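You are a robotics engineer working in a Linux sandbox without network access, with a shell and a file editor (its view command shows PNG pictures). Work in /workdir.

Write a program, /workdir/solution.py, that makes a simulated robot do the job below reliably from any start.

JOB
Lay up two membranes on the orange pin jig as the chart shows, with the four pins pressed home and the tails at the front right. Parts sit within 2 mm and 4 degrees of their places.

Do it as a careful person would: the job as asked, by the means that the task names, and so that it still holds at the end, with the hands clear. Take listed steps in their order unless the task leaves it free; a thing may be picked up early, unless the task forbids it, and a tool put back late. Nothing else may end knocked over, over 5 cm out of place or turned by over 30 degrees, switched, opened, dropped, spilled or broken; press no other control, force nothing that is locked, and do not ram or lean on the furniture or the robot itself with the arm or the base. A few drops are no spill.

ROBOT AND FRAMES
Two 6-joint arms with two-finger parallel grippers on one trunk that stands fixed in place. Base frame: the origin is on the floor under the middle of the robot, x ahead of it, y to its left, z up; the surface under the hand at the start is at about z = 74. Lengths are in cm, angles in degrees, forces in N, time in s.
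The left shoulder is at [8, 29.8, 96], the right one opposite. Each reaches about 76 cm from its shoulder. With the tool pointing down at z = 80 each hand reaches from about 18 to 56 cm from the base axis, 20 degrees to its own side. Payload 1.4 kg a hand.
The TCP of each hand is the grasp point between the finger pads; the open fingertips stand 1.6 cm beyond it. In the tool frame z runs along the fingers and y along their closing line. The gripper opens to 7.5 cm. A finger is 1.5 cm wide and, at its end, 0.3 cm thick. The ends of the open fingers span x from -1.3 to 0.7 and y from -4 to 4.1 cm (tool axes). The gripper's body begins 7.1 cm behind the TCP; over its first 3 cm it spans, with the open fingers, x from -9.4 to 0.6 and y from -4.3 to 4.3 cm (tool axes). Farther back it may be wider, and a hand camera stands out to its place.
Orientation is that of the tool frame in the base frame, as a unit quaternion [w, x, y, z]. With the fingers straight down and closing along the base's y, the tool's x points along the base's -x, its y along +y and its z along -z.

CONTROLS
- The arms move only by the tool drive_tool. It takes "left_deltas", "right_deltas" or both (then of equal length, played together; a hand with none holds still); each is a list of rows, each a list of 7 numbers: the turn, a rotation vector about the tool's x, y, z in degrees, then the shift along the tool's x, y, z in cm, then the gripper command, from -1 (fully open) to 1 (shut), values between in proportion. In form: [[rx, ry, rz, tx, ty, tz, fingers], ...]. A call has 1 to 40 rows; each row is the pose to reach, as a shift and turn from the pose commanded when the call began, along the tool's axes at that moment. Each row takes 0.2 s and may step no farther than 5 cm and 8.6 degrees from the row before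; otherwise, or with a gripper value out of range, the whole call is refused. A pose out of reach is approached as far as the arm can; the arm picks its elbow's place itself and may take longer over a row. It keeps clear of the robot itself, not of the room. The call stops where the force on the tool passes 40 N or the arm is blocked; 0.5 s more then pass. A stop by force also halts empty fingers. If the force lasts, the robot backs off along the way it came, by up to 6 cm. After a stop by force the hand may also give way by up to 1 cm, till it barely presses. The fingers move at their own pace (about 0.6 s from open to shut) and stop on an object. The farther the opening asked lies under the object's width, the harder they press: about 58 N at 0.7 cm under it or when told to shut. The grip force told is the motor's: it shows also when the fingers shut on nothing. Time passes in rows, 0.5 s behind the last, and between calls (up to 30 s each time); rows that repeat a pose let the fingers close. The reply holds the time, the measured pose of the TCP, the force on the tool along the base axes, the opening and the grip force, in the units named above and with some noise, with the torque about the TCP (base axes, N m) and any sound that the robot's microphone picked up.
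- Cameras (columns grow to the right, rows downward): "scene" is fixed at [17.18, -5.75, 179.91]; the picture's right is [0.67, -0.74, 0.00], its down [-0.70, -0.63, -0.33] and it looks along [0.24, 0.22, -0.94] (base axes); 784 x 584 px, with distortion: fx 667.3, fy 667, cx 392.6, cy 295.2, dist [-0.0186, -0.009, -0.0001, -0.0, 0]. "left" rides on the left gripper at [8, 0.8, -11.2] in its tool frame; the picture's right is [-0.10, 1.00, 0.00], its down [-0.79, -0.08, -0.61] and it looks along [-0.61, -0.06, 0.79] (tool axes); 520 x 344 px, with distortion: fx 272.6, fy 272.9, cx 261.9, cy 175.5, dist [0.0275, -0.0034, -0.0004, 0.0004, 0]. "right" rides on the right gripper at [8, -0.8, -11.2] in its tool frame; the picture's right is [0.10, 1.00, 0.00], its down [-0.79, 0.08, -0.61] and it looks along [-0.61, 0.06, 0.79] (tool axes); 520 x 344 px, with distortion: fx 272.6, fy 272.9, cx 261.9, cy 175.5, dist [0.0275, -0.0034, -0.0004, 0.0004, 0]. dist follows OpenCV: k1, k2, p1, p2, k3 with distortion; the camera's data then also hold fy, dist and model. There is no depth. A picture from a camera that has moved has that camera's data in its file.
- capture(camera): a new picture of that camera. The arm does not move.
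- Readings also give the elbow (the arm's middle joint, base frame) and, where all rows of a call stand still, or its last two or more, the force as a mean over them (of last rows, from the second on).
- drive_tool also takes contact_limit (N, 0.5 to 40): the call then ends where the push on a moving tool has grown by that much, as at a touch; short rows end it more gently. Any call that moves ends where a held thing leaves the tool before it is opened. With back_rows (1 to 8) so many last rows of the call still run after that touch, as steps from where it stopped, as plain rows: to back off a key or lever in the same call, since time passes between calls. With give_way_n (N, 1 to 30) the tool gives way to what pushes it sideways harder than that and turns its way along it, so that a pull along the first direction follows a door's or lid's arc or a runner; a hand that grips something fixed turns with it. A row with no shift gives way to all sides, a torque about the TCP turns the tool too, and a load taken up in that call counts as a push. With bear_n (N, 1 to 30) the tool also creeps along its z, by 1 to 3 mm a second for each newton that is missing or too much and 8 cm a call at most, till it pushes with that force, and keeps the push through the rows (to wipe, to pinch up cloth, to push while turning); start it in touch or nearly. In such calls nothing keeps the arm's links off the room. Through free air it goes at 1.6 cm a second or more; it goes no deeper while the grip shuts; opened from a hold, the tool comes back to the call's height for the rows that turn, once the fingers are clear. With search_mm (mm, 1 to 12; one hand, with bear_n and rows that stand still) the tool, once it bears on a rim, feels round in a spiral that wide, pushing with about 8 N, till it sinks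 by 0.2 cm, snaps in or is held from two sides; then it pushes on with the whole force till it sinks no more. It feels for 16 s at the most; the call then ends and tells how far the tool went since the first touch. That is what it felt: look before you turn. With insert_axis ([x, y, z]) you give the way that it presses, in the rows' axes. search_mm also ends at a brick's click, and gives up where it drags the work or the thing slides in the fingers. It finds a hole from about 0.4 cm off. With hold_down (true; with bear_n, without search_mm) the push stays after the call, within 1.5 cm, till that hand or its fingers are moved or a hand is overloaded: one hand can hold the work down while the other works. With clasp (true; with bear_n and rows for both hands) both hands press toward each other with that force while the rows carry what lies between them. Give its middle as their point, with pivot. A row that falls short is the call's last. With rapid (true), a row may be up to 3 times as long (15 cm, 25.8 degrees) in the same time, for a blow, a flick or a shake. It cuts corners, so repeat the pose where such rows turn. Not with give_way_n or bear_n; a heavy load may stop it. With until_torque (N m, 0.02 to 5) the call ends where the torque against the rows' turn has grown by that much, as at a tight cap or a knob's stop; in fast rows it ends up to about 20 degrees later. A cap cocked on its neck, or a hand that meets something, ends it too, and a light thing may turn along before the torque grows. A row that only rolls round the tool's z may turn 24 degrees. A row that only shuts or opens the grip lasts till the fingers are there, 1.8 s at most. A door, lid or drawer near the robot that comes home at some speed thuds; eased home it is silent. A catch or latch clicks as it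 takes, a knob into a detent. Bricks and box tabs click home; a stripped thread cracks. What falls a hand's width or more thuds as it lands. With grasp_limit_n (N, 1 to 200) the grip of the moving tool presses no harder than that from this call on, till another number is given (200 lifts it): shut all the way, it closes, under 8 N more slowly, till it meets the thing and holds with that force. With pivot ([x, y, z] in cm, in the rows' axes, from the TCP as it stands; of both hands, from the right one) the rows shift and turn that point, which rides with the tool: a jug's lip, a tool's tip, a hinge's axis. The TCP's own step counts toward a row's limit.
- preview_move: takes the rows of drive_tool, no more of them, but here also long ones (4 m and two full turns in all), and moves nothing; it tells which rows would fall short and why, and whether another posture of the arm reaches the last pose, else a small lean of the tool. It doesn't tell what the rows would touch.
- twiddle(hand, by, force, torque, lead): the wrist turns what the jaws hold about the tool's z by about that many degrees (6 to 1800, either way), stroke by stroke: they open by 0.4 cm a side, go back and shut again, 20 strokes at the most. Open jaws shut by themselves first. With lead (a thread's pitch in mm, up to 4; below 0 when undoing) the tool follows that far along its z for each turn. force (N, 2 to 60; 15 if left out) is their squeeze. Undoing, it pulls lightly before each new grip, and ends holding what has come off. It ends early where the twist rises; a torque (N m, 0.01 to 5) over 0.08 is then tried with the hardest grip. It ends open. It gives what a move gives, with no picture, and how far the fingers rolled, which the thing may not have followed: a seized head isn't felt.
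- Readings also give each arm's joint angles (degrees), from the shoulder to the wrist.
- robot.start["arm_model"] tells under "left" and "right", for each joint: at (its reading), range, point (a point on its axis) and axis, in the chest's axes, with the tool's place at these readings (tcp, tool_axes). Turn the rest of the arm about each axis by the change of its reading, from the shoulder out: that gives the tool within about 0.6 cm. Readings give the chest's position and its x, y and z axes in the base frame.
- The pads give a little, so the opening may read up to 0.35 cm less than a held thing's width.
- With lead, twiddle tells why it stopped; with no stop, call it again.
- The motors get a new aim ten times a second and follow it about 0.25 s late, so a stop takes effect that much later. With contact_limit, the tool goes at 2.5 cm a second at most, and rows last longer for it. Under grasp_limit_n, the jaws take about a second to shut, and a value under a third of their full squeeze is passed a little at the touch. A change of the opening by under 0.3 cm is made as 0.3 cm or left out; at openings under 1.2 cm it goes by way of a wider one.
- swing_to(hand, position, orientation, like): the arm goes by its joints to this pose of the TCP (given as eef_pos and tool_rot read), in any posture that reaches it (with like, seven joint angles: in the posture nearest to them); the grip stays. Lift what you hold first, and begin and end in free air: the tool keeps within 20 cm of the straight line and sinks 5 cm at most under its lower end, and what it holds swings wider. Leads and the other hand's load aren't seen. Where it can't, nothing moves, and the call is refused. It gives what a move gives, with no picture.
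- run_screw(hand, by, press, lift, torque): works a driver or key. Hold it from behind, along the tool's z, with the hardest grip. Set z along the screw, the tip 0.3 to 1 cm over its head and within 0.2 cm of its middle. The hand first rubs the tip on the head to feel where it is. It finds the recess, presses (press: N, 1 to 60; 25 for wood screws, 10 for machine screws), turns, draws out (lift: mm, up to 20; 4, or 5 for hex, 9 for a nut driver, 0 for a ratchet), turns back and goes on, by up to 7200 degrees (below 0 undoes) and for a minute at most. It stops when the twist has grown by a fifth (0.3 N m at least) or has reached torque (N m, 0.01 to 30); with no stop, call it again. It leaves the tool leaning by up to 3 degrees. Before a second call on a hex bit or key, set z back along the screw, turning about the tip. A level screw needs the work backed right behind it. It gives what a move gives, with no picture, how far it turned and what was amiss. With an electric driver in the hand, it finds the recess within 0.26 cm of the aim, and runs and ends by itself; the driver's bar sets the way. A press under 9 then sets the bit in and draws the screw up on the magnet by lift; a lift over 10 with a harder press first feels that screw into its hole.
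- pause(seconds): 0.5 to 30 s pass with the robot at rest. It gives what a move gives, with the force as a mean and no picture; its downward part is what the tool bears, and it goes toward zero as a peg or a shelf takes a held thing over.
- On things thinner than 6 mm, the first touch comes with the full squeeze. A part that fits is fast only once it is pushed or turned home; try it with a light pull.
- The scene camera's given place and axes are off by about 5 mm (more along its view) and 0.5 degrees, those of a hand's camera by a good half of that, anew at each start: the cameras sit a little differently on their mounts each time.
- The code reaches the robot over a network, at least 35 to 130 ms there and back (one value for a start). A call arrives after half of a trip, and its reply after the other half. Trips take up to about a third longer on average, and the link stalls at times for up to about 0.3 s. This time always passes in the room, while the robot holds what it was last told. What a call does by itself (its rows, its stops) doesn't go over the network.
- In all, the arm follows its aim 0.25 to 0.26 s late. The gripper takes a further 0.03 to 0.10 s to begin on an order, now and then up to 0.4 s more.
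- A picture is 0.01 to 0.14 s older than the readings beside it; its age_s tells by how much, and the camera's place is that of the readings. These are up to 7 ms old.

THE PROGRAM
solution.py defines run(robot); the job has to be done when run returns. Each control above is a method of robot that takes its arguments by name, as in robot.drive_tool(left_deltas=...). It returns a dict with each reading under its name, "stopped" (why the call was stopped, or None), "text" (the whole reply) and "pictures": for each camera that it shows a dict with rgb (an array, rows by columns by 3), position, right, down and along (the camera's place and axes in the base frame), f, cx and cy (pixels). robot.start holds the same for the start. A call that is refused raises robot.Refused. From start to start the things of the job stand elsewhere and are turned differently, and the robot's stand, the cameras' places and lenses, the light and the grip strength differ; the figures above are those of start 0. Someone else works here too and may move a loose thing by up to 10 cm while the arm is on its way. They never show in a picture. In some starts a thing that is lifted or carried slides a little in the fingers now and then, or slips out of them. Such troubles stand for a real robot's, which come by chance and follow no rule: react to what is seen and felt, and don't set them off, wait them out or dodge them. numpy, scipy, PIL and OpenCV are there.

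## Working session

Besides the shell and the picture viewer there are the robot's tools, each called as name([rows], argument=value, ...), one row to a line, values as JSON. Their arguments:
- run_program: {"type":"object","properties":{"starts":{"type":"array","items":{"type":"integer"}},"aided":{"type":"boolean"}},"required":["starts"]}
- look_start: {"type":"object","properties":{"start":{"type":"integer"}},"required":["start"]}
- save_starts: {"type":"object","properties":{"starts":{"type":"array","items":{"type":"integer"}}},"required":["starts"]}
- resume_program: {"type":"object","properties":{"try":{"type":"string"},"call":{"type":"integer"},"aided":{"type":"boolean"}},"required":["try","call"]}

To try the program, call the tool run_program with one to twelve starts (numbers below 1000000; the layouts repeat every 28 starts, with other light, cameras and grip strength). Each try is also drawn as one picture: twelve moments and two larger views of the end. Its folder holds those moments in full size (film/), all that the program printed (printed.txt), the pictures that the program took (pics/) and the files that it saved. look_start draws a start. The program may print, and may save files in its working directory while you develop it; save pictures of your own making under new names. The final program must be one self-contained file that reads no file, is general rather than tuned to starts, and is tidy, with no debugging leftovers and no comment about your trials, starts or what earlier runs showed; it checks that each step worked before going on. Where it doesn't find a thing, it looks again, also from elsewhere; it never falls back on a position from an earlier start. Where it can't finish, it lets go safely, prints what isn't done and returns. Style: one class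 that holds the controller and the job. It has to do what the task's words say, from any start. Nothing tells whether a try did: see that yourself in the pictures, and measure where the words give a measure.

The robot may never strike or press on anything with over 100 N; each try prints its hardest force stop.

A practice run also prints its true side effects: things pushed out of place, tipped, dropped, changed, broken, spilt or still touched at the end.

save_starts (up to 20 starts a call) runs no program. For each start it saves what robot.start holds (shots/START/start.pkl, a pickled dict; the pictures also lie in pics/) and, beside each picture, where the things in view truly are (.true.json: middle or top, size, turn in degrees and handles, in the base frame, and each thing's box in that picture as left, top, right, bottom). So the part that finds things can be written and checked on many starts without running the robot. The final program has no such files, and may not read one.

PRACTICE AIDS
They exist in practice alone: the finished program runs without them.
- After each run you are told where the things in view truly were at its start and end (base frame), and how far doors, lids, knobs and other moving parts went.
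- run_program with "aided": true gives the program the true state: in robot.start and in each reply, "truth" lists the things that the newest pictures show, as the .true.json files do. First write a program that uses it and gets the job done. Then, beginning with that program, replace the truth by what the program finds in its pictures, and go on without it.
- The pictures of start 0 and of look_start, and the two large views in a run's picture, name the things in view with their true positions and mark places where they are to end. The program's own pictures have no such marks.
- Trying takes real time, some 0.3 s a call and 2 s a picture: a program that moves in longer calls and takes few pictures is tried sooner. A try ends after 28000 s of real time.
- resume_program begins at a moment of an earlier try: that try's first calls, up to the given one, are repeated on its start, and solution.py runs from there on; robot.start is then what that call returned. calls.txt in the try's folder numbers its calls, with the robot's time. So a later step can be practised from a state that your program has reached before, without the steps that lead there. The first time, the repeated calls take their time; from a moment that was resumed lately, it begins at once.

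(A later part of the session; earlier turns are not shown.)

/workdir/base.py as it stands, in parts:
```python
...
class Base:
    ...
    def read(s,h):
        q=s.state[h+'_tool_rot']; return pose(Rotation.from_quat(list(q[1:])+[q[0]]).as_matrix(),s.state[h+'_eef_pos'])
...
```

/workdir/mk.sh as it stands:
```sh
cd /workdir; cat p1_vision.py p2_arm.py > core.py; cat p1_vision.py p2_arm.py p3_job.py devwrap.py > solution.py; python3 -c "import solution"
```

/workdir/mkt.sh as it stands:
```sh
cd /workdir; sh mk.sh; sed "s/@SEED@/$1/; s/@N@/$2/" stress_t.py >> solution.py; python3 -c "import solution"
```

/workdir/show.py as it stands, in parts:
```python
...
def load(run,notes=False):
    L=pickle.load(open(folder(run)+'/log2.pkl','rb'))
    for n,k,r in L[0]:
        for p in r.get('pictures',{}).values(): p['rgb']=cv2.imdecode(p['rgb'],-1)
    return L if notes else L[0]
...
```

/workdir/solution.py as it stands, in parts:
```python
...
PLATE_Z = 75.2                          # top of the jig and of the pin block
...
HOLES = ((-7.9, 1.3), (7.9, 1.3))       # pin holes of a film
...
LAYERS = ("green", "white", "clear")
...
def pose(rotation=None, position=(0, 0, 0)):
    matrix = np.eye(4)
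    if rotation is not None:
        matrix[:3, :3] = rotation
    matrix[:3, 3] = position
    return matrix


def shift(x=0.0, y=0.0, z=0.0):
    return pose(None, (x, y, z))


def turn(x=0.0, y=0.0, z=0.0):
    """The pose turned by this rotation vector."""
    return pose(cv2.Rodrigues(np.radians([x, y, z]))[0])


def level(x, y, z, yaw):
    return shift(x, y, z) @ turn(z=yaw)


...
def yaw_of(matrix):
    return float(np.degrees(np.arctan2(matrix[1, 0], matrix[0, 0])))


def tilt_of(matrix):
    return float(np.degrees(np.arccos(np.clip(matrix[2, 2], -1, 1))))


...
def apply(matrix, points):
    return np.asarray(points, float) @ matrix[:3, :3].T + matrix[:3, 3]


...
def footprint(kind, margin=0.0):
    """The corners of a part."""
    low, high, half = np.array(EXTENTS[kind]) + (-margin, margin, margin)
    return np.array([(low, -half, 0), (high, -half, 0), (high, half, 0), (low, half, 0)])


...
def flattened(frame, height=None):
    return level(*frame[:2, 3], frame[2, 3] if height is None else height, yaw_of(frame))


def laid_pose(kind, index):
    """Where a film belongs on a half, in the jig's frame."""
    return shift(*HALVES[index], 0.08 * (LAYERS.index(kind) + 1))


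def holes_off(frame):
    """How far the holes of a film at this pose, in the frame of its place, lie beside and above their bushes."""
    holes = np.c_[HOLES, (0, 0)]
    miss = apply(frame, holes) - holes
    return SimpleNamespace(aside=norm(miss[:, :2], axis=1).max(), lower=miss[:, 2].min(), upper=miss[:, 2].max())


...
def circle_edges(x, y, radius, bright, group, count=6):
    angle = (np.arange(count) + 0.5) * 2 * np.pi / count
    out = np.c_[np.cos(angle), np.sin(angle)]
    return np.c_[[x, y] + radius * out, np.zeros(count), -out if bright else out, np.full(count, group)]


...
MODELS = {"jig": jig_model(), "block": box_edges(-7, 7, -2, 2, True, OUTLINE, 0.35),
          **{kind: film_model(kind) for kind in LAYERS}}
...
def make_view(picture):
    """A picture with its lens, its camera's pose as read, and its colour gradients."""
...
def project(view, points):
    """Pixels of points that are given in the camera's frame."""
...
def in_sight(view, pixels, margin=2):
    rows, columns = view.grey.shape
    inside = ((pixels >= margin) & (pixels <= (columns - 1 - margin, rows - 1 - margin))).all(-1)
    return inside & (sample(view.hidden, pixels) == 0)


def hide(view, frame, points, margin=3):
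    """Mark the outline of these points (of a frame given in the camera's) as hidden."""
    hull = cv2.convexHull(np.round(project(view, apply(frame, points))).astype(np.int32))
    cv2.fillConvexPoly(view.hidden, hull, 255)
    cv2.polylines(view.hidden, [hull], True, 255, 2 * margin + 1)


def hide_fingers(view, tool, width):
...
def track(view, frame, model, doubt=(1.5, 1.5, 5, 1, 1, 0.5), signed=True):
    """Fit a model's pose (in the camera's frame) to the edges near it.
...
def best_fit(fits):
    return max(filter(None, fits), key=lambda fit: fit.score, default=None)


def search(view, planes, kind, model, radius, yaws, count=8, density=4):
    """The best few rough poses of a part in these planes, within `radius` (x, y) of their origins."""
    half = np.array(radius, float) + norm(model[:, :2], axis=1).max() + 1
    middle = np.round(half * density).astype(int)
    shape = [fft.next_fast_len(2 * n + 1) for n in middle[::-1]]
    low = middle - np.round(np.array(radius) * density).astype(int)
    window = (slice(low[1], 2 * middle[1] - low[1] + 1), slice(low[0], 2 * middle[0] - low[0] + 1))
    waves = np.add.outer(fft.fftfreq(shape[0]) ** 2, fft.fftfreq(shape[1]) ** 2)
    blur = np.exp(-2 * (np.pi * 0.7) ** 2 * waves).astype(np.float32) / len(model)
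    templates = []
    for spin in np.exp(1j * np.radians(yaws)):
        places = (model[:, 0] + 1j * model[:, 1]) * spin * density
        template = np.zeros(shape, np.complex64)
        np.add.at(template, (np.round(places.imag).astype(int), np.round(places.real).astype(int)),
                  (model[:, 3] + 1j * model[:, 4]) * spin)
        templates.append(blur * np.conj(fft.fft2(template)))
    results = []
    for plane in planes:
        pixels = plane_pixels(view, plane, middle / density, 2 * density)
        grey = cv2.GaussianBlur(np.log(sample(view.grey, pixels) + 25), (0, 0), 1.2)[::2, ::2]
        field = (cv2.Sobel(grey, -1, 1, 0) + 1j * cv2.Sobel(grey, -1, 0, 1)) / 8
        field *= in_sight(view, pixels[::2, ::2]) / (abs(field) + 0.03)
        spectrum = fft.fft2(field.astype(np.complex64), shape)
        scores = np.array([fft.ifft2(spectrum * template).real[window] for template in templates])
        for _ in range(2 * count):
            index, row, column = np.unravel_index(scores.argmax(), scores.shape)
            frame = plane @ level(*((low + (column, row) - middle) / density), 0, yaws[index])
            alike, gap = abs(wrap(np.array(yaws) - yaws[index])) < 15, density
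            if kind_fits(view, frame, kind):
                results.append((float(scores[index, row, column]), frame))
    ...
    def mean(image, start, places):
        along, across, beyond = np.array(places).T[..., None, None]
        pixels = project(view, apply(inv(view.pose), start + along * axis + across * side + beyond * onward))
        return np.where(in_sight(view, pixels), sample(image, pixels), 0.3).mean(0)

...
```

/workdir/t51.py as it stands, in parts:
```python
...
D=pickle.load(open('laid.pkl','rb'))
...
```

```bash
cd /workdir && python3 chk.py 50; for s in 27 10 19; do echo == $s; n=$(grep -n "dropped clear" runs/050_start$s/out.txt | tail -1 | cut -d: -f1); tail -n +$n runs/050_start$s/out.txt | cut -c1-230 | head -70; done
```

```text
050_start6 369 cpu 236 pecks 5 plans 11 131:dropped-green 132:slipped-green 135:notlaid 138:notlaid 149:empty 156:notlaid 159:notlaid 170:empty 177:notlaid 180:notlaid 183:slide 237:dropped-green 238:slipped-green 254:dropped-white 255:slipped-white 298:dropped-white 299:slipped-white 317:dropped-clear 318:slipped-clear 365:dropped-clear 366:slipped-clear
050_start10 285 cpu 153 pecks 4 plans 6 138:dropped-green 139:slipped-green 164:dropped-green 165:slipped-green 189:dropped-white 210:dropped-white 211:slipped-white 250:dropped-clear 251:slipped-clear 254:notlaid 257:notlaid 260:mf 262:mf 264:mf Not finished: could not find: clear
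050_start19 326 cpu 197 pecks 6 plans 8 128:dropped-green 129:slipped-green 132:ease-rest 162:dropped-green 163:slipped-green 180:dropped-white 181:slipped-white 231:dropped-white 232:slipped-white 270:dropped-clear 271:slipped-clear 274:notlaid 277:notlaid 280:mf 282:mf 287:mf 289:mf 291:mf 295:notlaid 298:notlaid 301:mf 303:mf 305:mf Not finished: could not find: clear
050_start27 482 cpu 262 pecks 4 plans 17 139:dropped-green 140:slipped-green 166:mf 168:ease-rest 199:dropped-green 200:slipped-green 252:dropped-white 253:slipped-white 296:dropped-white 297:slipped-white 308:empty 322:empty 328:slide 348:empty 366:slipped-white 407:dropped-clear 408:slipped-clear 415:mf 423:mf 427:slide 478:dropped-clear 479:slipped-clear
== 27
478 dropped clear [45.99 15.15 79.76]
479 slipped clear 0.0 [46.01  9.35 79.91]
482 measure right jig fit 0.91 n 418 [1.   0.   0.87 0.89] tilt 1.4 d [0. 0. 0.] moved [-0.4  -0.47  0.  ] -0.3 at [49.51 14.44 75.2 ] -89
482 laid clear fit 0.69 (49, array([0.26, 0.2 , 0.39]), '1.35') -31 
cpu 262
== 10
250 dropped clear [46.17 14.1  78.99]
251 slipped clear 0.0 [46.21 14.27 79.71]
254 measure left jig fit 0.92 n 371 [1.   0.   1.   0.89] tilt 1.3 d [ 0.    0.   -0.19] moved [ 0.32 -0.03  0.  ] -0.3 at [41.96 13.01 75.2 ] -90
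254 laid clear fit 0.75 (105, array([ 0.21, -0.45,  0.1 ]), '0.99') -80 []
257 measure right jig fit 0.87 n 468 [1.   0.   0.85 0.83] tilt 0.4 d [0.   0.   0.24] moved [-0.05  0.29  0.  ] 0.3 at [42.25 13.07 75.2 ] -90
257 laid clear fit 0.62 (37, array([0.69, 0.08, 0.66]), '1.55') -56 []
260 measure left jig fit 0.91 n 296 [1.   0.   1.   0.87] tilt 0.3 d [0.   0.   0.04] moved [-0.05 -0.3   0.  ] 0.1 at [41.95 13.11 75.2 ] -90
260 measure failed left clear (np.float64(0.42), np.int64(84))
262 measure left jig fit 0.92 n 274 [1.   0.   1.   0.88] tilt 0.8 d [ 0.    0.   -0.08] moved [-0.01  0.02  0.  ] 0.3 at [41.98 13.12 75.2 ] -89
262 measure failed left clear (np.float64(0.4337899543378995), np.int64(95))
264 measure left jig fit 0.93 n 336 [1.   0.   1.   0.91] tilt 1.1 d [ 0.    0.   -0.05] moved [ 0.15 -0.11  0.  ] -0.7 at [41.87 12.97 75.2 ] -90
264 measure failed left clear (np.float64(0.4731182795698925), np.int64(88))
266 survey clear (np.float64(0.39), np.float64(1.0), array([71.06, 11.51, 75.05]), -95.0312941806162)
268 survey clear (np.float64(0.42), np.float64(0.84), array([57.14, 11.03, 78.64]), -104.57198946760468)
270 survey clear (np.float64(0.42), np.float64(0.98), array([63.65,  9.25, 72.01]), -96.91091226887801)
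273 survey clear (np.float64(0.31), np.float64(1.0), array([ 36.38, -12.59,  74.  ]), 57.95070677990017)
275 survey clear (np.float64(0.38), np.float64(0.77), array([55.76, 17.3 , 78.29]), 87.96000763134506)
278 survey clear (np.float64(0.32), np.float64(0.82), array([53.81, 31.57, 79.8 ]), -103.82895270246497)
280 survey clear (np.float64(0.43), np.float64(0.67), array([56.68, 13.56, 76.28]), -96.75745115111576)
283 survey clear (np.float64(0.32), np.float64(0.72), array([ 25.16, -56.99,  77.68]), 89.39203206959758)
285 survey clear (np.float64(0.4), np.float64(0.77), array([ 48.39, -20.86,  74.8 ]), -124.52184534281635)
Not finished: could not find: clear
cpu 153
== 19
270 dropped clear [51.02 14.49 80.2 ]
271 slipped clear 0.0 [50.97 14.44 80.78]
274 measure left jig fit 0.93 n 420 [0.99 0.   0.85 0.93] tilt 0.5 d [ 0.    0.   -0.01] moved [ 0.43 -0.08  0.  ] -0.1 at [48.08 10.08 75.2 ] -90
274 laid clear fit 0.66 (61, array([ 0.21, -0.3 ,  0.18]), '0.72') -91 []
277 measure right jig fit 0.92 n 486 [0.99 0.   0.87 0.9 ] tilt 0.2 d [-0.    0.   -0.01] moved [-0.01  0.1   0.  ] -0.1 at [48.19 10.1  75.2 ] -90
277 laid clear fit 0.78 (102, array([ 0.43, -0.01,  0.4 ]), '0.74') -60 []
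280 measure left jig fit 0.94 n 428 [1.   0.   1.   0.93] tilt 0.4 d [0.   0.   0.12] moved [-0.21 -0.02  0.  ] 0.2 at [48.17 10.3  75.2 ] -90
280 measure failed left clear (np.float64(0.46502057613168724), np.int64(113))
282 measure left jig fit 0.94 n 387 [1.   0.   0.91 0.93] tilt 0.3 d [ 0.    0.   -0.06] moved [-0.09 -0.04  0.  ] 0.2 at [48.13 10.39 75.2 ] -90
282 measure failed left clear (np.float64(0.48148148148148145), np.int64(117))
284 measure left jig fit 0.95 n 492 [1.   0.   0.95 0.93] tilt 0.6 d [ 0.   -0.   -0.12] moved [0.4  0.03 0.  ] -0.5 at [48.17  9.98 75.2 ] -90
284 measure left clear fit 0.56 n 132 [0.56 0.49 0.84 0.  ] tilt 23.5 d [0. 0. 0.] moved [ 0.2  -0.01  1.09] 0.2 at [50.96 14.34 76.29] -90
284 film plan clear left 1 (0, 0.21, 180, 0, -5, True) True 5.5
287 measure failed left clear (np.float64(0.3939393939393939), np.int64(52))
289 measure left jig fit 0.95 n 437 [1.   0.   0.97 0.94] tilt 0.2 d [ 0.   -0.    0.17] moved [-0.15 -0.07  0.  ] 0.1 at [48.1  10.14 75.2 ] -90
289 measure failed left clear (np.float64(0.46502057613168724), np.int64(113))
291 measure left jig fit 0.96 n 412 [1.   0.   0.89 0.95] tilt 0.3 d [ 0.    0.   -0.03] moved [-0.25  0.01  0.  ] 0.3 at [48.11 10.39 75.2 ] -90
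291 measure failed left clear (np.float64(0.49382716049382713), np.int64(120))
293 measure left jig fit 0.95 n 498 [1.   0.   0.97 0.94] tilt 0.7 d [-0.    0.   -0.13] moved [0.29 0.04 0.  ] -0.5 at [48.15 10.09 75.2 ] -90
293 measure left clear fit 0.55 n 130 [0.56 0.46 0.91 0.  ] tilt 22.4 d [0. 0. 0.] moved [-0.12 -0.01  0.03] -0.1 at [50.94 14.46 76.32] -89
295 measure left jig fit 0.94 n 415 [1.   0.   0.88 0.93] tilt 0.8 d [0.   0.   0.11] moved [-0.04 -0.08  0.  ] 0.3 at [48.07 10.14 75.2 ] -90
295 laid clear fit 0.67 (63, array([ 0.22, -0.37,  0.13]), '0.72') -68 []
298 measure right jig fit 0.91 n 483 [0.99 0.   0.85 0.89] tilt 0.1 d [0.   0.   0.02] moved [0.05 0.13 0.  ] -0.2 at [48.19 10.09 75.2 ] -90
298 laid clear fit 0.77 (102, array([ 0.42, -0.01,  0.39]), '0.73') -56 []
301 measure left jig fit 0.97 n 452 [1.   0.   0.9  0.96] tilt 0.3 d [0.   0.   0.03] moved [-0.18 -0.02  0.  ] 0.2 at [48.17 10.27 75.2 ] -90
301 measure failed left clear (np.float64(0.48559670781893005), np.int64(118))
303 measure left jig fit 0.94 n 395 [1.   0.   0.89 0.94] tilt 0.3 d [ 0.    0.   -0.02] moved [-0.1  -0.07  0.  ] 0.1 at [48.1  10.38 75.2 ] -90
303 measure failed left clear (np.float64(0.4773662551440329), np.int64(116))
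305 measure left jig fit 0.94 n 495 [1.   0.   0.97 0.93] tilt 0.6 d [ 0.   -0.   -0.09] moved [0.34 0.05 0.  ] -0.4 at [48.16 10.03 75.2 ] -90
305 measure failed left clear (np.float64(0.5319148936170213), np.int64(125))
307 survey clear (np.float64(0.37), np.float64(1.0), array([68.42, 19.49, 76.11]), -91.52259848205267)
309 survey clear (np.float64(0.31), np.float64(1.0), array([ 38.76, -21.19,  73.74]), 90.37502593513351)
311 survey clear (np.float64(0.46), np.float64(0.77), array([63.42,  3.63, 78.84]), -91.50163644074803)
314 survey clear None
316 survey clear (np.float64(0.38), np.float64(0.65), array([63.06, -1.27, 79.02]), 87.31490707545214)
319 survey clear (np.float64(0.39), np.float64(0.49), array([22.25, 53.77, 78.03]), -90.46084190830854)
321 survey clear (np.float64(0.42), np.float64(0.47), array([63.12, 12.06, 78.51]), -91.76935425026865)
324 survey clear (np.float64(0.37), np.float64(0.96), array([ 28.28, -55.51,  77.53]), -87.5147939020661)
326 survey clear (np.float64(0.35), np.float64(0.47), array([ 63.01, -10.08,  80.21]), 88.37950299829873)
Not finished: could not find: clear
cpu 197
```

```bash
cd /workdir && cat show.py; python3 show.py 50_10 2 1.6 254 257 260 264 && cp pics/a.png pics/b.png && python3 show.py 50_27 1 2 482
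```

```text
# python3 show.py RUN[_START] cols scale [crop x0,y0,x1,y1] idx...
import sys,pickle,glob,numpy as np,cv2
def folder(run):
    a=str(run).split('_'); return glob.glob(f'/workdir/runs/{int(a[0]):03d}_start{a[1] if len(a)>1 else "*"}')[0]
def load(run,notes=False):
    L=pickle.load(open(folder(run)+'/log2.pkl','rb'))
    for n,k,r in L[0]:
        for p in r.get('pictures',{}).values(): p['rgb']=cv2.imdecode(p['rgb'],-1)
    return L if notes else L[0]
def grid(ims,cols,out='/workdir/pics/a.png'):
    h=max(i.shape[0] for i in ims); w=max(i.shape[1] for i in ims)
    M=np.zeros((h*((len(ims)+cols-1)//cols),w*cols,3),np.uint8)
    for k,i in enumerate(ims): M[h*(k//cols):h*(k//cols)+i.shape[0],w*(k%cols):w*(k%cols)+i.shape[1]]=i
    cv2.imwrite(out,M[...,::-1])
if __name__=='__main__':
    L=load(sys.argv[1]); cols=int(sys.argv[2]); sc=float(sys.argv[3]); a=sys.argv[4:]; crop=None
    if ',' in a[0]: crop=list(map(int,a.pop(0).split(',')))
    ims=[]
    for i in a:
        if ':' in i: r,i=i.split(':'); L=load(r)
        i=int(i)
        while L[i][0]!='capture': i+=1
        im=np.array(list(L[i][2]['pictures'].values())[0]['rgb'])
        if crop: im=im[crop[1]:crop[3],crop[0]:crop[2]]
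        im=cv2.resize(im,None,fx=sc,fy=sc,interpolation=cv2.INTER_CUBIC if sc>=1 else cv2.INTER_AREA); cv2.putText(im,str(i),(3,16),0,.55,(255,255,0),2); ims.append(im)
    grid(ims,cols)
```

View /workdir/pics/b.png

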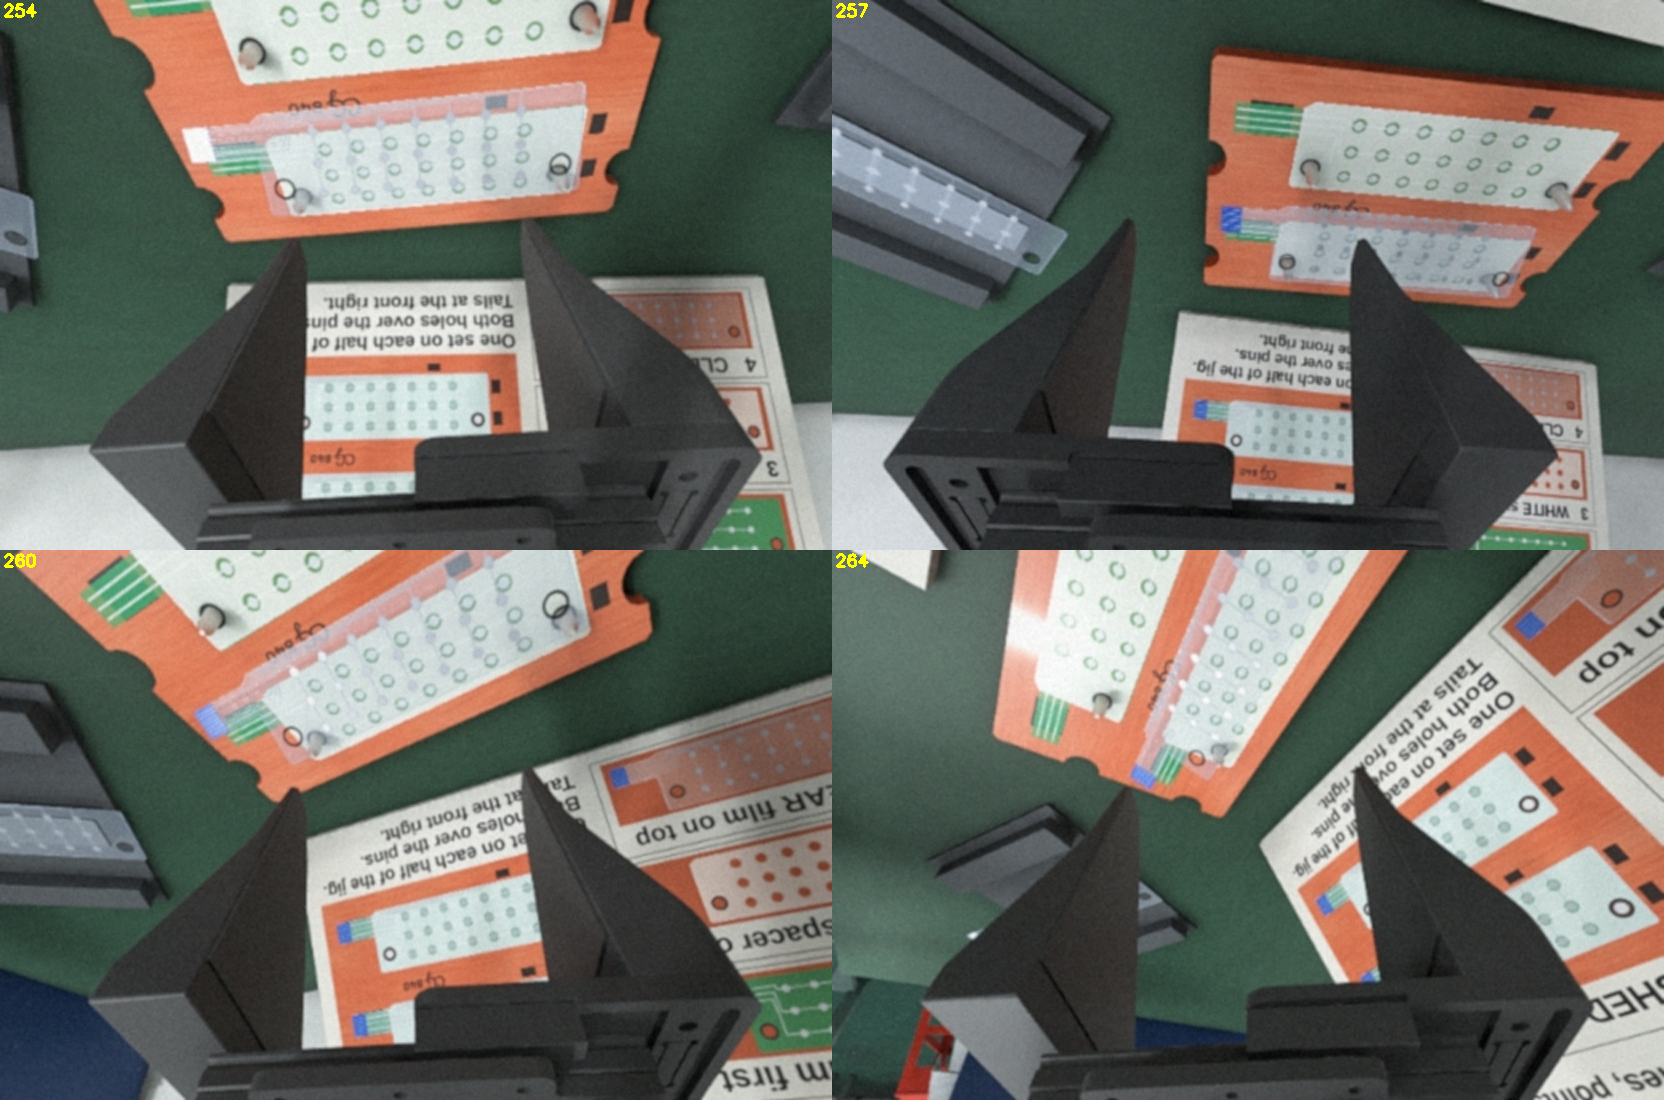

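View /workdir/pics/a.png

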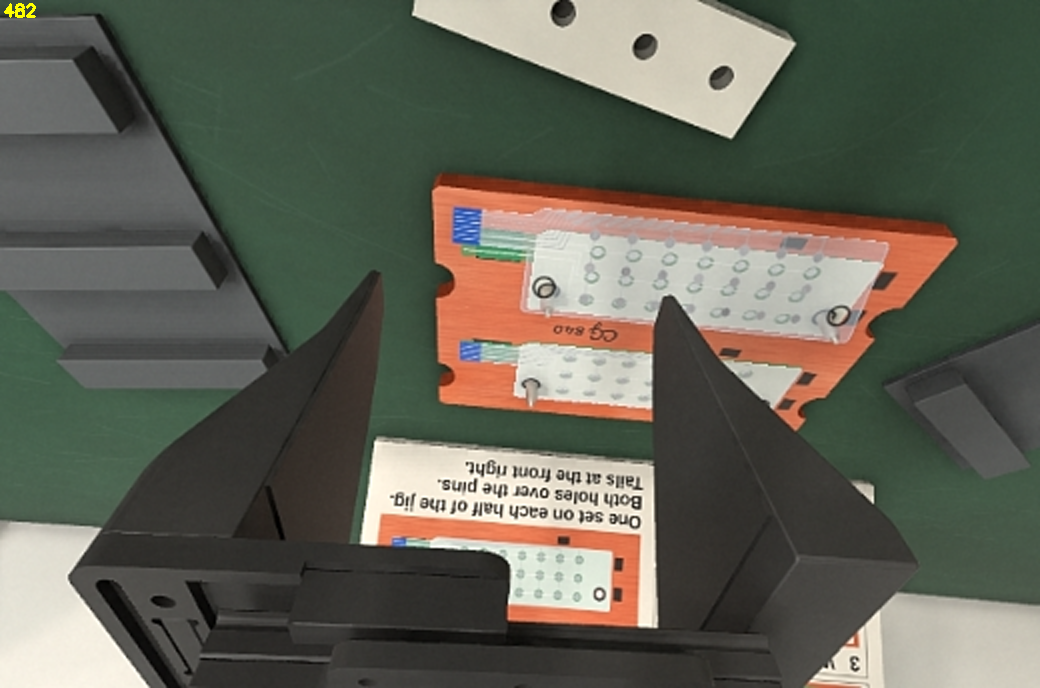

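```bash
cd /workdir && cat mock.py t50.py t53.py t56.py; python3 t56.py 50_19 268 310 clear "(50,10,12)" | head
```

```text
from solution import *
from show import load
def mock(run,call):
    """the job's state at the last note before this call"""
    L,N=load(run,True)
    job=MembraneJob(SimpleNamespace(start=L[0][2])); job.note=lambda *a:None
    n=[n for n in N if n[0]<=call][-1]
    job.state=[x[2] for x in L[:call+1] if 'left_eef_pos' in x[2]][-1]
    for h,(e,ld),m in zip(job.hands,n[2],n[5]):
        h.error=e; h.mount=m; h.gauged=True
    for k,f in n[3]: job.add(k,f)
    job.laid=[x if isinstance(x,int) else len(x) for x in n[4]]
    for f in job.known(*LAYERS):
        r=job.rest_near(f)
        if r is not None:
            p=inv(r.frame)@f.frame; f.rib=level(0,9*round(p[1,3]/9),0,0); f.rest=r; f.frame=r.frame@f.rib
    jig=job.part('jig'); job.wall=apply(jig.frame,footprint('jig'))[:,0].max()+2
    job.front=min(apply(p.frame,footprint(p.kind))[:,0].min() for p in job.known('block','rest'))
    return job,L,N
# dataset of laid checks
from solution import *
from show import load
import sys,glob,re,pickle,os
D=[]
for f in sorted(glob.glob('/workdir/runs/0*_start*')):
    m=re.search(r'(\d+)_start(\d+)',f); run=int(m[1])
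    if run<27 or not os.path.exists(f+'/log2.pkl'): continue
    key='%d_%s'%(run,m[2]); out=open(f+'/out.txt').read().split('\n')
    ev=[l.split() for l in out if re.match(r'\d+ laid ',l)]
    if not ev: continue
    try: L,N=load(key,True)
    except Exception as e: print(key,e); continue
    notes=[m for m in N if m[1]=='laid']
    for w,m in zip(ev,notes):
        if len(m)<6: continue
        kind=w[2]; i=m[0]; r=L[i][2]
        if 'pictures' not in r or not r.get('truth'): continue
        h=list(r['pictures'])[0]; hi=h=='right'; pic=r['pictures'][h]; truth=r['truth']
        r=[x[2] for x in L[:i] if x[0]=="drive_tool"][-1]; w_,x,y,z=r[h+'_tool_rot']; read=pose(Rotation.from_quat([x,y,z,w_]).as_matrix(),r[h+'_eef_pos']); E=m[2][hi][0]
        tool=pose(E[:3,:3]@read[:3,:3],read[:3,3]+E[:3,3])
        J=[fr for k,fr in m[3] if k=='jig'][0]
        films=[fr for k,fr in m[3] if k==kind]
        index=int(np.argmin([min(distance(fr,J@shift(*HALVES[k])) for fr in films) + 100*(m[4][k]!=LAYERS.index(kind)) for k in (0,1)]))
        D.append(dict(key=key,call=i,kind=kind,index=index,pic=pic,pose=tool@inv(m[5][hi]),mount=m[5][hi],width=r[h+'_width'],jig=J,truth=truth,line=' '.join(w),laid=m[4]))
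pickle.dump(D,open('laid.pkl','wb')); print(len(D)); print(D[-1]['truth'])
from t51 import *
from multiprocessing import Pool
PERCHES=[shift(z=0.95)@turn(y=6.9),shift(z=0.95)@turn(y=-6.9),shift(y=-2.8)@turn(x=23)@shift(y=2.8)]
def one(n):
    d=D[n]; kind=d['kind']; v=view(d); ok,e=label(d); P=d['jig']@laid_pose(kind,d['index']); place=inv(v.pose)@P
    f=track(v,place,MODELS[kind],(3,3,2,.5,.5,.5),signed=False); o=f and holes_off(inv(place)@f.frame)
    s='%d %s flat %.2f %4.0f %s |'%(n,ok,f.fit,f.score,np.array(list(vars(o).values())))
    for g in PERCHES:
        fits=[track(v,place@shift(x,y)@g,MODELS[kind],(4,2,3,.7,.7,.3),signed=False) for x in (0,-.8,.8) for y in (0,-.8,.8)]
        fits=[track(v,f.frame,MODELS[kind],(4,2,3,.7,.7,.3),signed=False) for f in fits if f]
        f=best_fit([f for f in fits if f and holes_off(inv(place)@f.frame).upper>1.2 and holes_off(inv(place)@f.frame).lower>-.4])
        s+=' %.2f %4.0f %s |'%(f.fit,f.score,np.array(list(vars(holes_off(inv(place)@f.frame)).values()))) if f else ' - |'
    return s
with Pool(8) as p: print('\n'.join(p.map(one,[n for n,d in enumerate(D) if d['kind']=='clear' and n<245])))
from show import load
import sys
L=load(sys.argv[1]); a,b=int(sys.argv[2]),int(sys.argv[3]); names=sys.argv[4].split(','); near=eval(sys.argv[5]); last=None
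for i in range(a,min(b,len(L))):
    T=L[i][2].get('truth')
    if not T: continue
    s=' | '.join('%s %s %s t%s'%(t['name'][:9],t['centre'],t['yaw'],t['tilt']) for t in T if any(n in t['name'] for n in names) and abs(t['centre'][0]-near[0])<near[2] and abs(t['centre'][1]-near[1])<near[2])
    if s!=last: print(i,s)
    last=s
268 
269 clear key [51.7, 11.4, 80.4] -89.0 t1
270 clear key [51.4, 11.5, 76.2] -89.0 t21
```

```bash
cd /workdir && cat t51.py; cat > t60.py <<'EOF'
# dataset: pictures in which a film lies loose on the jig
from solution import *
from show import load
import sys,glob,re,pickle,os
from multiprocessing import Pool
def one(f):
    m=re.search(r'(\d+)_start(\d+)',f); run=int(m[1]); D=[]
    if run<27 or not os.path.exists(f+'/log2.pkl'): return D
    key='%d_%s'%(run,m[2])
    txt=open(f+'/out.txt').read()
    if 'slipped' not in txt and 'dropped' not in txt: return D
    try: L,N=load(key,True)
    except Exception as e: return D
    last={}
    for m in N: last[m[0]]=m
    for i,m in last.items():
        if len(m)<6 or L[i][0]!='capture': continue
        r=L[i][2]
        if not r.get('truth'): continue
        h=list(r['pictures'])[0]
        if h=='scene': continue
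        hi=h=='right'; pic=r['pictures'][h]; truth=r['truth']
        if m[2][hi][1]: continue
        tj=[t for t in truth if t['name']=='pin jig']
        if not tj: continue
        TJ=level(*tj[0]['centre'][:2],PLATE_Z,tj[0]['yaw'])
        J=[fr for k,fr in m[3] if k=='jig']
        if not J: continue
        J=J[0]
        for t in truth:
            kind=t['name'].split()[0]
            if kind not in LAYERS or 'film' not in t['name']: continue
            F=inv(TJ)@level(*t['centre'],t['yaw'])@shift(-1.9*(kind!='white'))
            if abs(F[0,3])>16 or abs(F[1,3])>12: continue
            if t['tilt']<2 and F[2,3]<0.35 and min(holes_off(inv(laid_pose(kind,k))@F).aside for k in (0,1))<0.4: continue
            rr=[x[2] for x in L[:i] if x[0]=="drive_tool"][-1]; w_,x,y,z=rr[h+'_tool_rot']; read=pose(Rotation.from_quat([x,y,z,w_]).as_matrix(),rr[h+'_eef_pos']); E=m[2][hi][0]
            tool=pose(E[:3,:3]@read[:3,:3],read[:3,3]+E[:3,3])
            D.append(dict(key=key,call=i,kind=kind,pic=pic,pose=tool@inv(m[5][hi]),mount=m[5][hi],width=rr[h+'_width'],jig=J,F=F,tilt=t['tilt'],laid=m[4],guess=[fr for k,fr in m[3] if k==kind]))
    return D
with Pool(8) as p: D=sum(p.map(one,sorted(glob.glob('/workdir/runs/0*_start*'))),[])
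pickle.dump(D,open('loose.pkl','wb')); print(len(D))
import collections
c=collections.OrderedDict()
for d in D: c.setdefault((d['key'],d['kind'],tuple(np.round(d['F'][:3,3],0)),round(yaw_of(d['F'])),d['tilt'],tuple(d['laid'])),[]).append(d['call'])
for k,v in c.items():
    if k[1]=='clear': print(k[0],k[1],np.array(k[2]),k[3:],v)
EOF
sh mk.sh; nproc; time python3 t60.py
```

```text
from solution import *
from show import grid
import pickle,sys
D=pickle.load(open('laid.pkl','rb'))
def label(d):
    T=d['truth']; j=[t for t in T if t['name']=='pin jig'][0]; J=level(*j['centre'][:2],75.2,j['yaw'])
    P=J@laid_pose(d['kind'],d['index'])@shift(0 if d['kind']=='white' else 1.9)
    fs=[t for t in T if t['name'].startswith(d['kind'])]
    if not fs: return False,None
    t=min(fs,key=lambda t:norm(np.array(t['centre'][:2])-P[:2,3]))
    e=np.array(t['centre'])-P[:3,3]; dy=wrap(t['yaw']-j['yaw'])
    return bool(norm(e[:2])<0.35 and abs(e[2])<0.2 and abs(dy)<3),(e,dy,t['tilt'])
def view(d):
    v=make_view(d['pic']); v.pose=d['pose']; hide_fingers(v,d['mount'],d['width']); return v
if __name__=='__main__':
    for kind in LAYERS:
        ims=[]
        for n,d in enumerate(D):
            if d['kind']!=kind: continue
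            ok,e=label(d)
            if not ok or '[]' in d['line']: print(n,d['key'],d['call'],ok,e,d['line'])
        print(kind,sum(label(d)[0] for d in D if d['kind']==kind),sum(d['kind']==kind for d in D))
    kind=sys.argv[1]; ims=[]
    for n,d in enumerate(D):
        if d['kind']!=kind: continue
        v=view(d); ok,e=label(d); row=[]
        for hole in HOLES:
            px=plane_pixels(v,inv(v.pose)@d['jig']@laid_pose(kind,d['index'])@shift(*hole),(1.5,1.5),25)
            row.append(np.uint8(np.clip(sample(v.rgb,px),0,255)))
        im=np.ascontiguousarray(np.hstack(row)); cv2.putText(im,str(n),(1,10),0,.35,(0,0,255) if ok else (255,0,0),1); ims.append(cv2.copyMakeBorder(im,0,3,0,5,0))
    grid(ims,9)
2
765Traceback (most recent call last):
  File "/workdir/t60.py", line 44, in <module>
    for d in D: c.setdefault((d['key'],d['kind'],tuple(np.round(d['F'][:3,3],0)),round(yaw_of(d['F'])),d['tilt'],tuple(d['laid'])),[]).append(d['call'])
                ~~~~~~~~~~~~^^^^^^^^^^^^^^^^^^^^^^^^^^^^^^^^^^^^^^^^^^^^^^^^^^^^^^^^^^^^^^^^^^^^^^^^^^^^^^^^^^^^^^^^^^^^^^^^^^^^^^^^^^
TypeError: unhashable type: 'list'

real	0m26.613s
user	0m45.365s
sys	0m5.446s
```

```bash
cd /workdir && cat > t61.py <<'EOF'
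from solution import *
import pickle,collections
D=pickle.load(open('loose.pkl','rb'))
for d in D: d['laid']=[x if isinstance(x,int) else len(x) for x in d['laid']]
def view(d):
    v=make_view(d['pic']); v.pose=d['pose']; hide_fingers(v,d['mount'],d['width']); v.tool=d['mount']; return v
def seen(d):
    v=view(d); return in_sight(v,project(v,apply(inv(v.pose)@d['jig']@d['F'],MODELS[d['kind']][:,:3]))).mean()
if __name__=='__main__':
    c=collections.OrderedDict()
    for n,d in enumerate(D):
        if d['kind']=='clear' and seen(d)>0.6: c.setdefault((d['key'],d['kind'],tuple(np.round(d['F'][:3,3],0)),round(yaw_of(d['F'])),d['tilt'],tuple(d['laid'])),[]).append((n,d['call']))
    for k,v in c.items(): print(k[0],k[1],D[v[0][0]]['F'][:3,3],k[3:],v)
EOF
python3 t61.py
```

```text
45_21 clear [15.25 -1.63  1.2 ] (-2, 16, (2, 3)) [(399, 378), (400, 381), (401, 383), (402, 385)]
45_27 clear [-1.   3.1  1.1] (0, 22, (2, 2)) [(407, 304), (408, 307), (409, 311), (410, 313), (411, 315), (412, 317), (413, 319)]
45_27 clear [-0.9  3.4  1.1] (0, 23, (2, 2)) [(414, 326), (415, 328)]
45_27 clear [-0.9  3.4  1.1] (0, 23, (2, 3)) [(416, 331), (427, 378)]
45_53 clear [-10.45   0.75   0.2 ] (6, 0, (2, 2)) [(435, 557)]
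45_53 clear [-10.23   1.64   0.2 ] (0, 0, (2, 2)) [(440, 572), (442, 577), (443, 580)]
45_53 clear [-10.14   1.33   0.2 ] (0, 3, (2, 2)) [(448, 596), (449, 599), (454, 636), (455, 639), (460, 655), (461, 658)]
45_53 clear [-9.94  1.26  0.2 ] (2, 1, (2, 2)) [(465, 671), (467, 676)]
45_53 clear [-9.73  1.38  0.2 ] (4, 0, (2, 2)) [(474, 697)]
45_53 clear [-11.32   1.73   0.2 ] (2, 3, (2, 2)) [(485, 730)]
50_10 clear [-0.8  2.8  1. ] (0, 21, (2, 2)) [(640, 254), (641, 257), (642, 260), (643, 262), (644, 264), (645, 268), (646, 270), (647, 273), (648, 275), (649, 278), (650, 280)]
50_19 clear [-4.4   2.87  1.  ] (1, 21, (2, 2)) [(657, 274), (658, 277), (659, 280), (660, 282), (661, 284), (662, 287), (663, 289), (664, 291), (665, 293), (666, 295), (667, 298), (668, 301), (669, 303), (670, 305), (671, 309), (672, 311), (674, 316), (676, 321)]
50_27 clear [-13.49  -0.57   1.6 ] (-10, 16, (2, 2)) [(720, 411), (721, 413), (722, 415), (723, 418), (724, 419), (725, 421), (726, 423), (727, 426), (728, 427), (729, 430), (730, 432)]
50_27 clear [-13.49  -0.6    1.6 ] (-9, 15, (2, 2)) [(731, 434)]
50_27 clear [-14.4   -0.62   1.7 ] (-8, 5, (2, 2)) [(732, 438), (733, 441), (734, 443), (735, 445)]
50_27 clear [-0.8  -5.62  1.  ] (0, 21, (2, 3)) [(736, 482)]
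50_6 clear [-13.7    0.53   0.2 ] (0, 7, (2, 2)) [(761, 321), (762, 323), (763, 325), (764, 327)]
```

```bash
cd /workdir && cat > t62.py <<'EOF'
from t61 import *
import solution as S, sys, time
from multiprocessing import Pool
src=open('solution.py').read()
# unsigned search
import inspect
s=inspect.getsource(S.search).replace('def search(view, planes, kind, model, radius, yaws,','def search2(view, planes, kind, model, radius, yaws,')
s=s.replace('(model[:, 3] + 1j * model[:, 4]) * spin)','((model[:, 3] + 1j * model[:, 4]) * spin)**2)').replace('field *= in_sight(view, pixels[::2, ::2]) / (abs(field) + 0.03)','field = field**2/(abs(field)**2+SOFT**2)*in_sight(view, pixels[::2, ::2])')
SOFT=float(sys.argv[1]); R=float(sys.argv[2])
exec(s)
def hide_stack(v,d):
    for index,count in enumerate(d['laid']):
        if count:
            fr=inv(v.pose)@d['jig']@laid_pose('white',index)
            cv2.polylines(v.hidden,[np.round(project(v,apply(fr,footprint('white')))).astype(np.int32)],True,255,3)
            ring=circle_edges(0,0,R,False,0,12)[:,:3]
            for i in range(-3,4):
                for j in (-1,0,1): hide(v,fr@shift(1.9*i,1.7*j),ring,0)
            for h in HOLES: hide(v,fr@shift(*h),ring*0.7/R,0)
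def one(n):
    d=D[n]; v=view(d); T=d['jig']@d['F']
    if R>0: hide_stack(v,d)
    g=flattened(T@shift(1,1),PLATE_Z+1); model=MODELS['clear']; fits=[]
    t=time.time()
    planes=[inv(v.pose)@g@turn(x=l)@shift(z=u) for l in (0,21,-21) for u in (0,-0.8)]
    for fr in search2(v,planes,'clear',model,(8,8),np.r_[np.arange(-44,45,4.),np.arange(-44,45,4.)+180]):
        f=track(v,fr,model,(5,5,8,2,2,1),signed=False); f=f and track(v,f.frame,model,(5,5,8,2,2,1),signed=False)
        if f: fits.append(f)
    f=best_fit(fits)
    if not f: return '%d none'%n
    F=inv(d['jig'])@v.pose@f.frame; e=F[:3,3]-d['F'][:3,3]
    others=[q.score for q in fits if norm(q.frame[:3,3]-f.frame[:3,3])>0.7]
    return '%d %s %d %s fit %.2f n %d score %4.0f next %4.0f share %s err %s tilt %.0f/%d'%(n,d['key'],d['call'],'OK ' if norm(e)<0.6 and abs(tilt_of(F)-d['tilt'])<7 else 'BAD',f.fit,f.hit.sum(),f.score,max(others,default=-999),np.array(f.share[:3]),e,tilt_of(F),d['tilt'])
ns=[n for n,d in enumerate(D) if d['kind']=='clear' and seen(d)>0.6 and d['key']!='45_53']
with Pool(2) as p: out=p.map(one,ns)
if len(sys.argv)>3: print('\n'.join(out))
print(sum('OK' in o for o in out),len(out))
EOF
time python3 t62.py 0.02 0.5 v
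```

```text
399 45_21 378 OK  fit 0.94 n 197 score  195 next   73 share [0.92 0.96 0.9 ] err [-0.14  0.18  0.13] tilt 19/16
400 45_21 381 OK  fit 0.92 n 192 score  187 next   63 share [0.98 0.88 1.  ] err [-0.   -0.12  0.57] tilt 15/16
401 45_21 383 OK  fit 0.79 n 167 score  124 next  -62 share [1.   0.64 1.  ] err [ 0.09 -0.26  0.29] tilt 15/16
402 45_21 385 OK  fit 0.85 n 182 score  156 next   39 share [0.97 0.76 1.  ] err [ 0.   -0.12  0.28] tilt 16/16
407 45_27 304 OK  fit 0.94 n 129 score  131 next   37 share [0.98 0.91 1.  ] err [ 0.06 -0.04 -0.02] tilt 23/22
408 45_27 307 OK  fit 0.98 n 110 score  112 next   12 share [0.97 1.   1.  ] err [ 0.04  0.   -0.01] tilt 24/22
409 45_27 311 OK  fit 0.93 n 137 score  140 next  -30 share [1.   0.89 1.  ] err [ 0.05 -0.04 -0.01] tilt 24/22
410 45_27 313 BAD fit 0.70 n 86 score   37 next    0 share [0.81 0.66 0.  ] err [-0.67  1.32 -0.59] tilt 1/22
411 45_27 315 BAD fit 0.54 n 80 score  -19 next  -63 share [0.65 0.52 0.  ] err [-0.67  1.09 -0.43] tilt 18/22
412 45_27 317 BAD fit 0.63 n 53 score   11 next  -36 share [0.62 0.64 0.  ] err [-0.67  1.22 -0.85] tilt 1/22
413 45_27 319 BAD fit 0.67 n 55 score   21 next  -20 share [0.93 0.62 0.67] err [-0.61  1.22 -0.8 ] tilt 1/22
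414 45_27 326 OK  fit 0.93 n 136 score  134 next   33 share [0.98 0.89 1.  ] err [-0.   -0.13  0.16] tilt 24/23
415 45_27 328 OK  fit 0.95 n 146 score  148 next   34 share [1.   0.88 1.  ] err [-0.   -0.11  0.11] tilt 25/23
416 45_27 331 BAD fit 0.95 n 86 score   82 next   24 share [0.97 0.94 0.71] err [-0.14  0.14 -0.1 ] tilt 36/23
427 45_27 378 OK  fit 0.95 n 141 score  142 next   33 share [1.   0.89 1.  ] err [-0.02 -0.15  0.14] tilt 25/23
640 50_10 254 OK  fit 0.93 n 135 score  138 next  -55 share [0.94 0.91 1.  ] err [-0.01 -0.05  0.07] tilt 21/21
641 50_10 257 OK  fit 0.98 n 81 score   83 next    5 share [0.98 0.97 1.  ] err [-0.07  0.14 -0.19] tilt 22/21
642 50_10 260 OK  fit 0.80 n 145 score  112 next   -7 share [0.79 0.79 0.86] err [-0.02 -0.06  0.17] tilt 21/21
643 50_10 262 OK  fit 0.87 n 135 score  120 next  -11 share [0.78 0.93 0.88] err [-0.05 -0.01  0.03] tilt 20/21
644 50_10 264 BAD fit 0.51 n 55 score   -8 next  -80 share [0.73 0.22 0.78] err [ 1.64  2.85 -0.75] tilt 20/21
645 50_10 268 BAD fit 0.62 n 45 score    9 next  -23 share [0.35 0.93 0.55] err [-0.88 -6.34 -2.59] tilt 19/21
646 50_10 270 OK  fit 0.87 n 106 score   98 next    0 share [0.93 0.79 0.93] err [-0.33 -0.1  -0.29] tilt 17/21
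647 50_10 273 BAD fit 0.75 n 127 score   84 next   15 share [0.74 0.73 1.  ] err [-0.62 -6.48 -2.69] tilt 3/21
648 50_10 275 BAD fit 0.72 n 111 score   54 next   42 share [0.88 0.62 0.58] err [-0.06  0.53 -0.85] tilt 2/21
649 50_10 278 BAD fit 0.71 n 99 score   41 next   -2 share [0.86 0.64 0.3 ] err [ 0.11 -5.81 -4.45] tilt 14/21
650 50_10 280 BAD fit 0.77 n 112 score   89 next   45 share [0.9  0.61 0.92] err [-1.31 -0.5  -0.44] tilt 23/21
657 50_19 274 OK  fit 0.99 n 152 score  176 next   -5 share [1.   0.97 1.  ] err [ 0.01 -0.02  0.01] tilt 22/21
658 50_19 277 OK  fit 0.96 n 120 score  138 next  -20 share [0.95 0.94 1.  ] err [ 0.06 -0.08  0.08] tilt 21/21
659 50_19 280 OK  fit 0.95 n 155 score  166 next    5 share [0.93 0.94 1.  ] err [ 0.03 -0.08  0.09] tilt 19/21
660 50_19 282 OK  fit 0.97 n 155 score  174 next  -68 share [0.95 0.97 1.  ] err [ 0.02 -0.05  0.03] tilt 21/21
661 50_19 284 OK  fit 0.87 n 149 score  137 next  -65 share [0.89 0.85 0.88] err [ 0.02 -0.11  0.13] tilt 23/21
662 50_19 287 OK  fit 0.90 n 111 score  111 next   36 share [0.97 0.85 1.  ] err [-0.17 -0.29 -0.26] tilt 20/21
663 50_19 289 OK  fit 0.95 n 154 score  165 next  -67 share [0.93 0.96 0.96] err [ 0.03 -0.07  0.06] tilt 20/21
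664 50_19 291 OK  fit 0.97 n 152 score  173 next  -76 share [0.93 1.   1.  ] err [ 0.02 -0.06  0.05] tilt 21/21
665 50_19 293 OK  fit 0.85 n 144 score  128 next  -72 share [0.91 0.8  0.87] err [ 0.01 -0.12  0.18] tilt 22/21
666 50_19 295 OK  fit 0.98 n 156 score  179 next    4 share [0.98 0.97 1.  ] err [ 0.01 -0.04  0.01] tilt 22/21
667 50_19 298 OK  fit 0.95 n 120 score  137 next   -4 share [0.93 1.   0.96] err [ 0.08 -0.13  0.14] tilt 22/21
668 50_19 301 OK  fit 0.94 n 150 score  161 next   14 share [0.93 0.93 1.  ] err [ 0.01 -0.05  0.02] tilt 22/21
669 50_19 303 OK  fit 0.99 n 154 score  177 next  -79 share [0.98 0.99 1.  ] err [ 0.02 -0.04  0.03] tilt 21/21
670 50_19 305 OK  fit 0.84 n 145 score  126 next  -57 share [0.88 0.79 0.88] err [ 0.01 -0.11  0.14] tilt 22/21
671 50_19 309 BAD fit 0.93 n 227 score  201 next   44 share [1.  1.  0.5] err [ 7.66  8.6  -3.12] tilt 40/21
672 50_19 311 OK  fit 0.95 n 88 score   90 next    0 share [0.96 1.   0.8 ] err [-0.27 -0.22  0.14] tilt 27/21
674 50_19 316 BAD fit 0.94 n 131 score  140 next   26 share [1.   0.89 1.  ] err [-0.01 -0.53  0.42] tilt 21/21
676 50_19 321 BAD fit 0.76 n 140 score   93 next   79 share [0.93 0.68 0.73] err [-0.56 -1.16  0.32] tilt 18/21
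720 50_27 411 OK  fit 0.96 n 207 score  225 next   15 share [0.95 0.96 0.97] err [ 0.04 -0.05  0.09] tilt 16/16
721 50_27 413 BAD fit 0.90 n 174 score  163 next   62 share [0.92 0.88 0.94] err [-0.4  -0.62 -0.24] tilt 16/16
722 50_27 415 BAD fit 0.90 n 183 score  183 next  -50 share [0.95 0.86 0.96] err [-0.32 -0.55 -0.36] tilt 17/16
723 50_27 418 OK  fit 0.98 n 213 score  238 next   37 share [0.95 0.98 1.  ] err [ 0.03 -0.02  0.07] tilt 17/16
724 50_27 419 OK  fit 0.97 n 212 score  236 next   37 share [0.97 0.97 1.  ] err [ 0.03 -0.04  0.08] tilt 16/16
725 50_27 421 BAD fit 0.92 n 173 score  170 next   84 share [0.87 0.93 1.  ] err [-0.15 -0.62 -0.26] tilt 17/16
726 50_27 423 BAD fit 0.93 n 186 score  194 next  -24 share [0.97 0.88 1.  ] err [-0.09 -0.55 -0.35] tilt 17/16
727 50_27 426 OK  fit 0.98 n 212 score  236 next   36 share [0.98 0.98 0.97] err [ 0.03 -0.05  0.08] tilt 16/16
728 50_27 427 OK  fit 0.99 n 215 score  244 next   42 share [0.98 0.99 1.  ] err [ 0.02 -0.05  0.08] tilt 16/16
729 50_27 430 OK  fit 0.98 n 209 score  234 next   54 share [0.95 0.98 1.  ] err [ 0.16 -0.28 -0.09] tilt 17/16
730 50_27 432 OK  fit 0.97 n 194 score  219 next   72 share [0.95 0.98 1.  ] err [ 0.31 -0.23 -0.2 ] tilt 17/16
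731 50_27 434 OK  fit 0.99 n 186 score  217 next   88 share [1.   0.99 1.  ] err [ 0.3  -0.14 -0.16] tilt 16/15
732 50_27 438 OK  fit 0.98 n 196 score  220 next   44 share [0.97 0.99 1.  ] err [ 0.19 -0.15 -0.18] tilt 5/5
733 50_27 441 OK  fit 0.98 n 189 score  201 next   90 share [0.95 1.   1.  ] err [-0.37  0.12  0.25] tilt 4/5
734 50_27 443 OK  fit 0.98 n 192 score  204 next   89 share [0.97 0.99 1.  ] err [-0.5   0.16  0.13] tilt 4/5
735 50_27 445 OK  fit 0.98 n 192 score  203 next   91 share [0.97 0.98 1.  ] err [-0.44  0.14  0.13] tilt 4/5
736 50_27 482 OK  fit 0.99 n 98 score  106 next  -57 share [1.   0.97 1.  ] err [-0.    0.09 -0.07] tilt 21/21
761 50_6 321 OK  fit 0.99 n 211 score  232 next   73 share [0.96 1.   1.  ] err [-0.03 -0.2  -0.12] tilt 7/7
762 50_6 323 OK  fit 0.97 n 153 score  152 next   96 share [0.98 0.98 0.86] err [ 0.18 -0.35 -0.01] tilt 6/7
763 50_6 325 OK  fit 0.89 n 157 score  140 next   69 share [0.96 0.84 1.  ] err [ 0.21 -0.35 -0.06] tilt 7/7
764 50_6 327 OK  fit 0.83 n 151 score  121 next   55 share [0.96 0.76 1.  ] err [ 0.22 -0.34 -0.08] tilt 7/7
47 65
real	0m14.447s
user	0m24.276s
sys	0m1.681s
```

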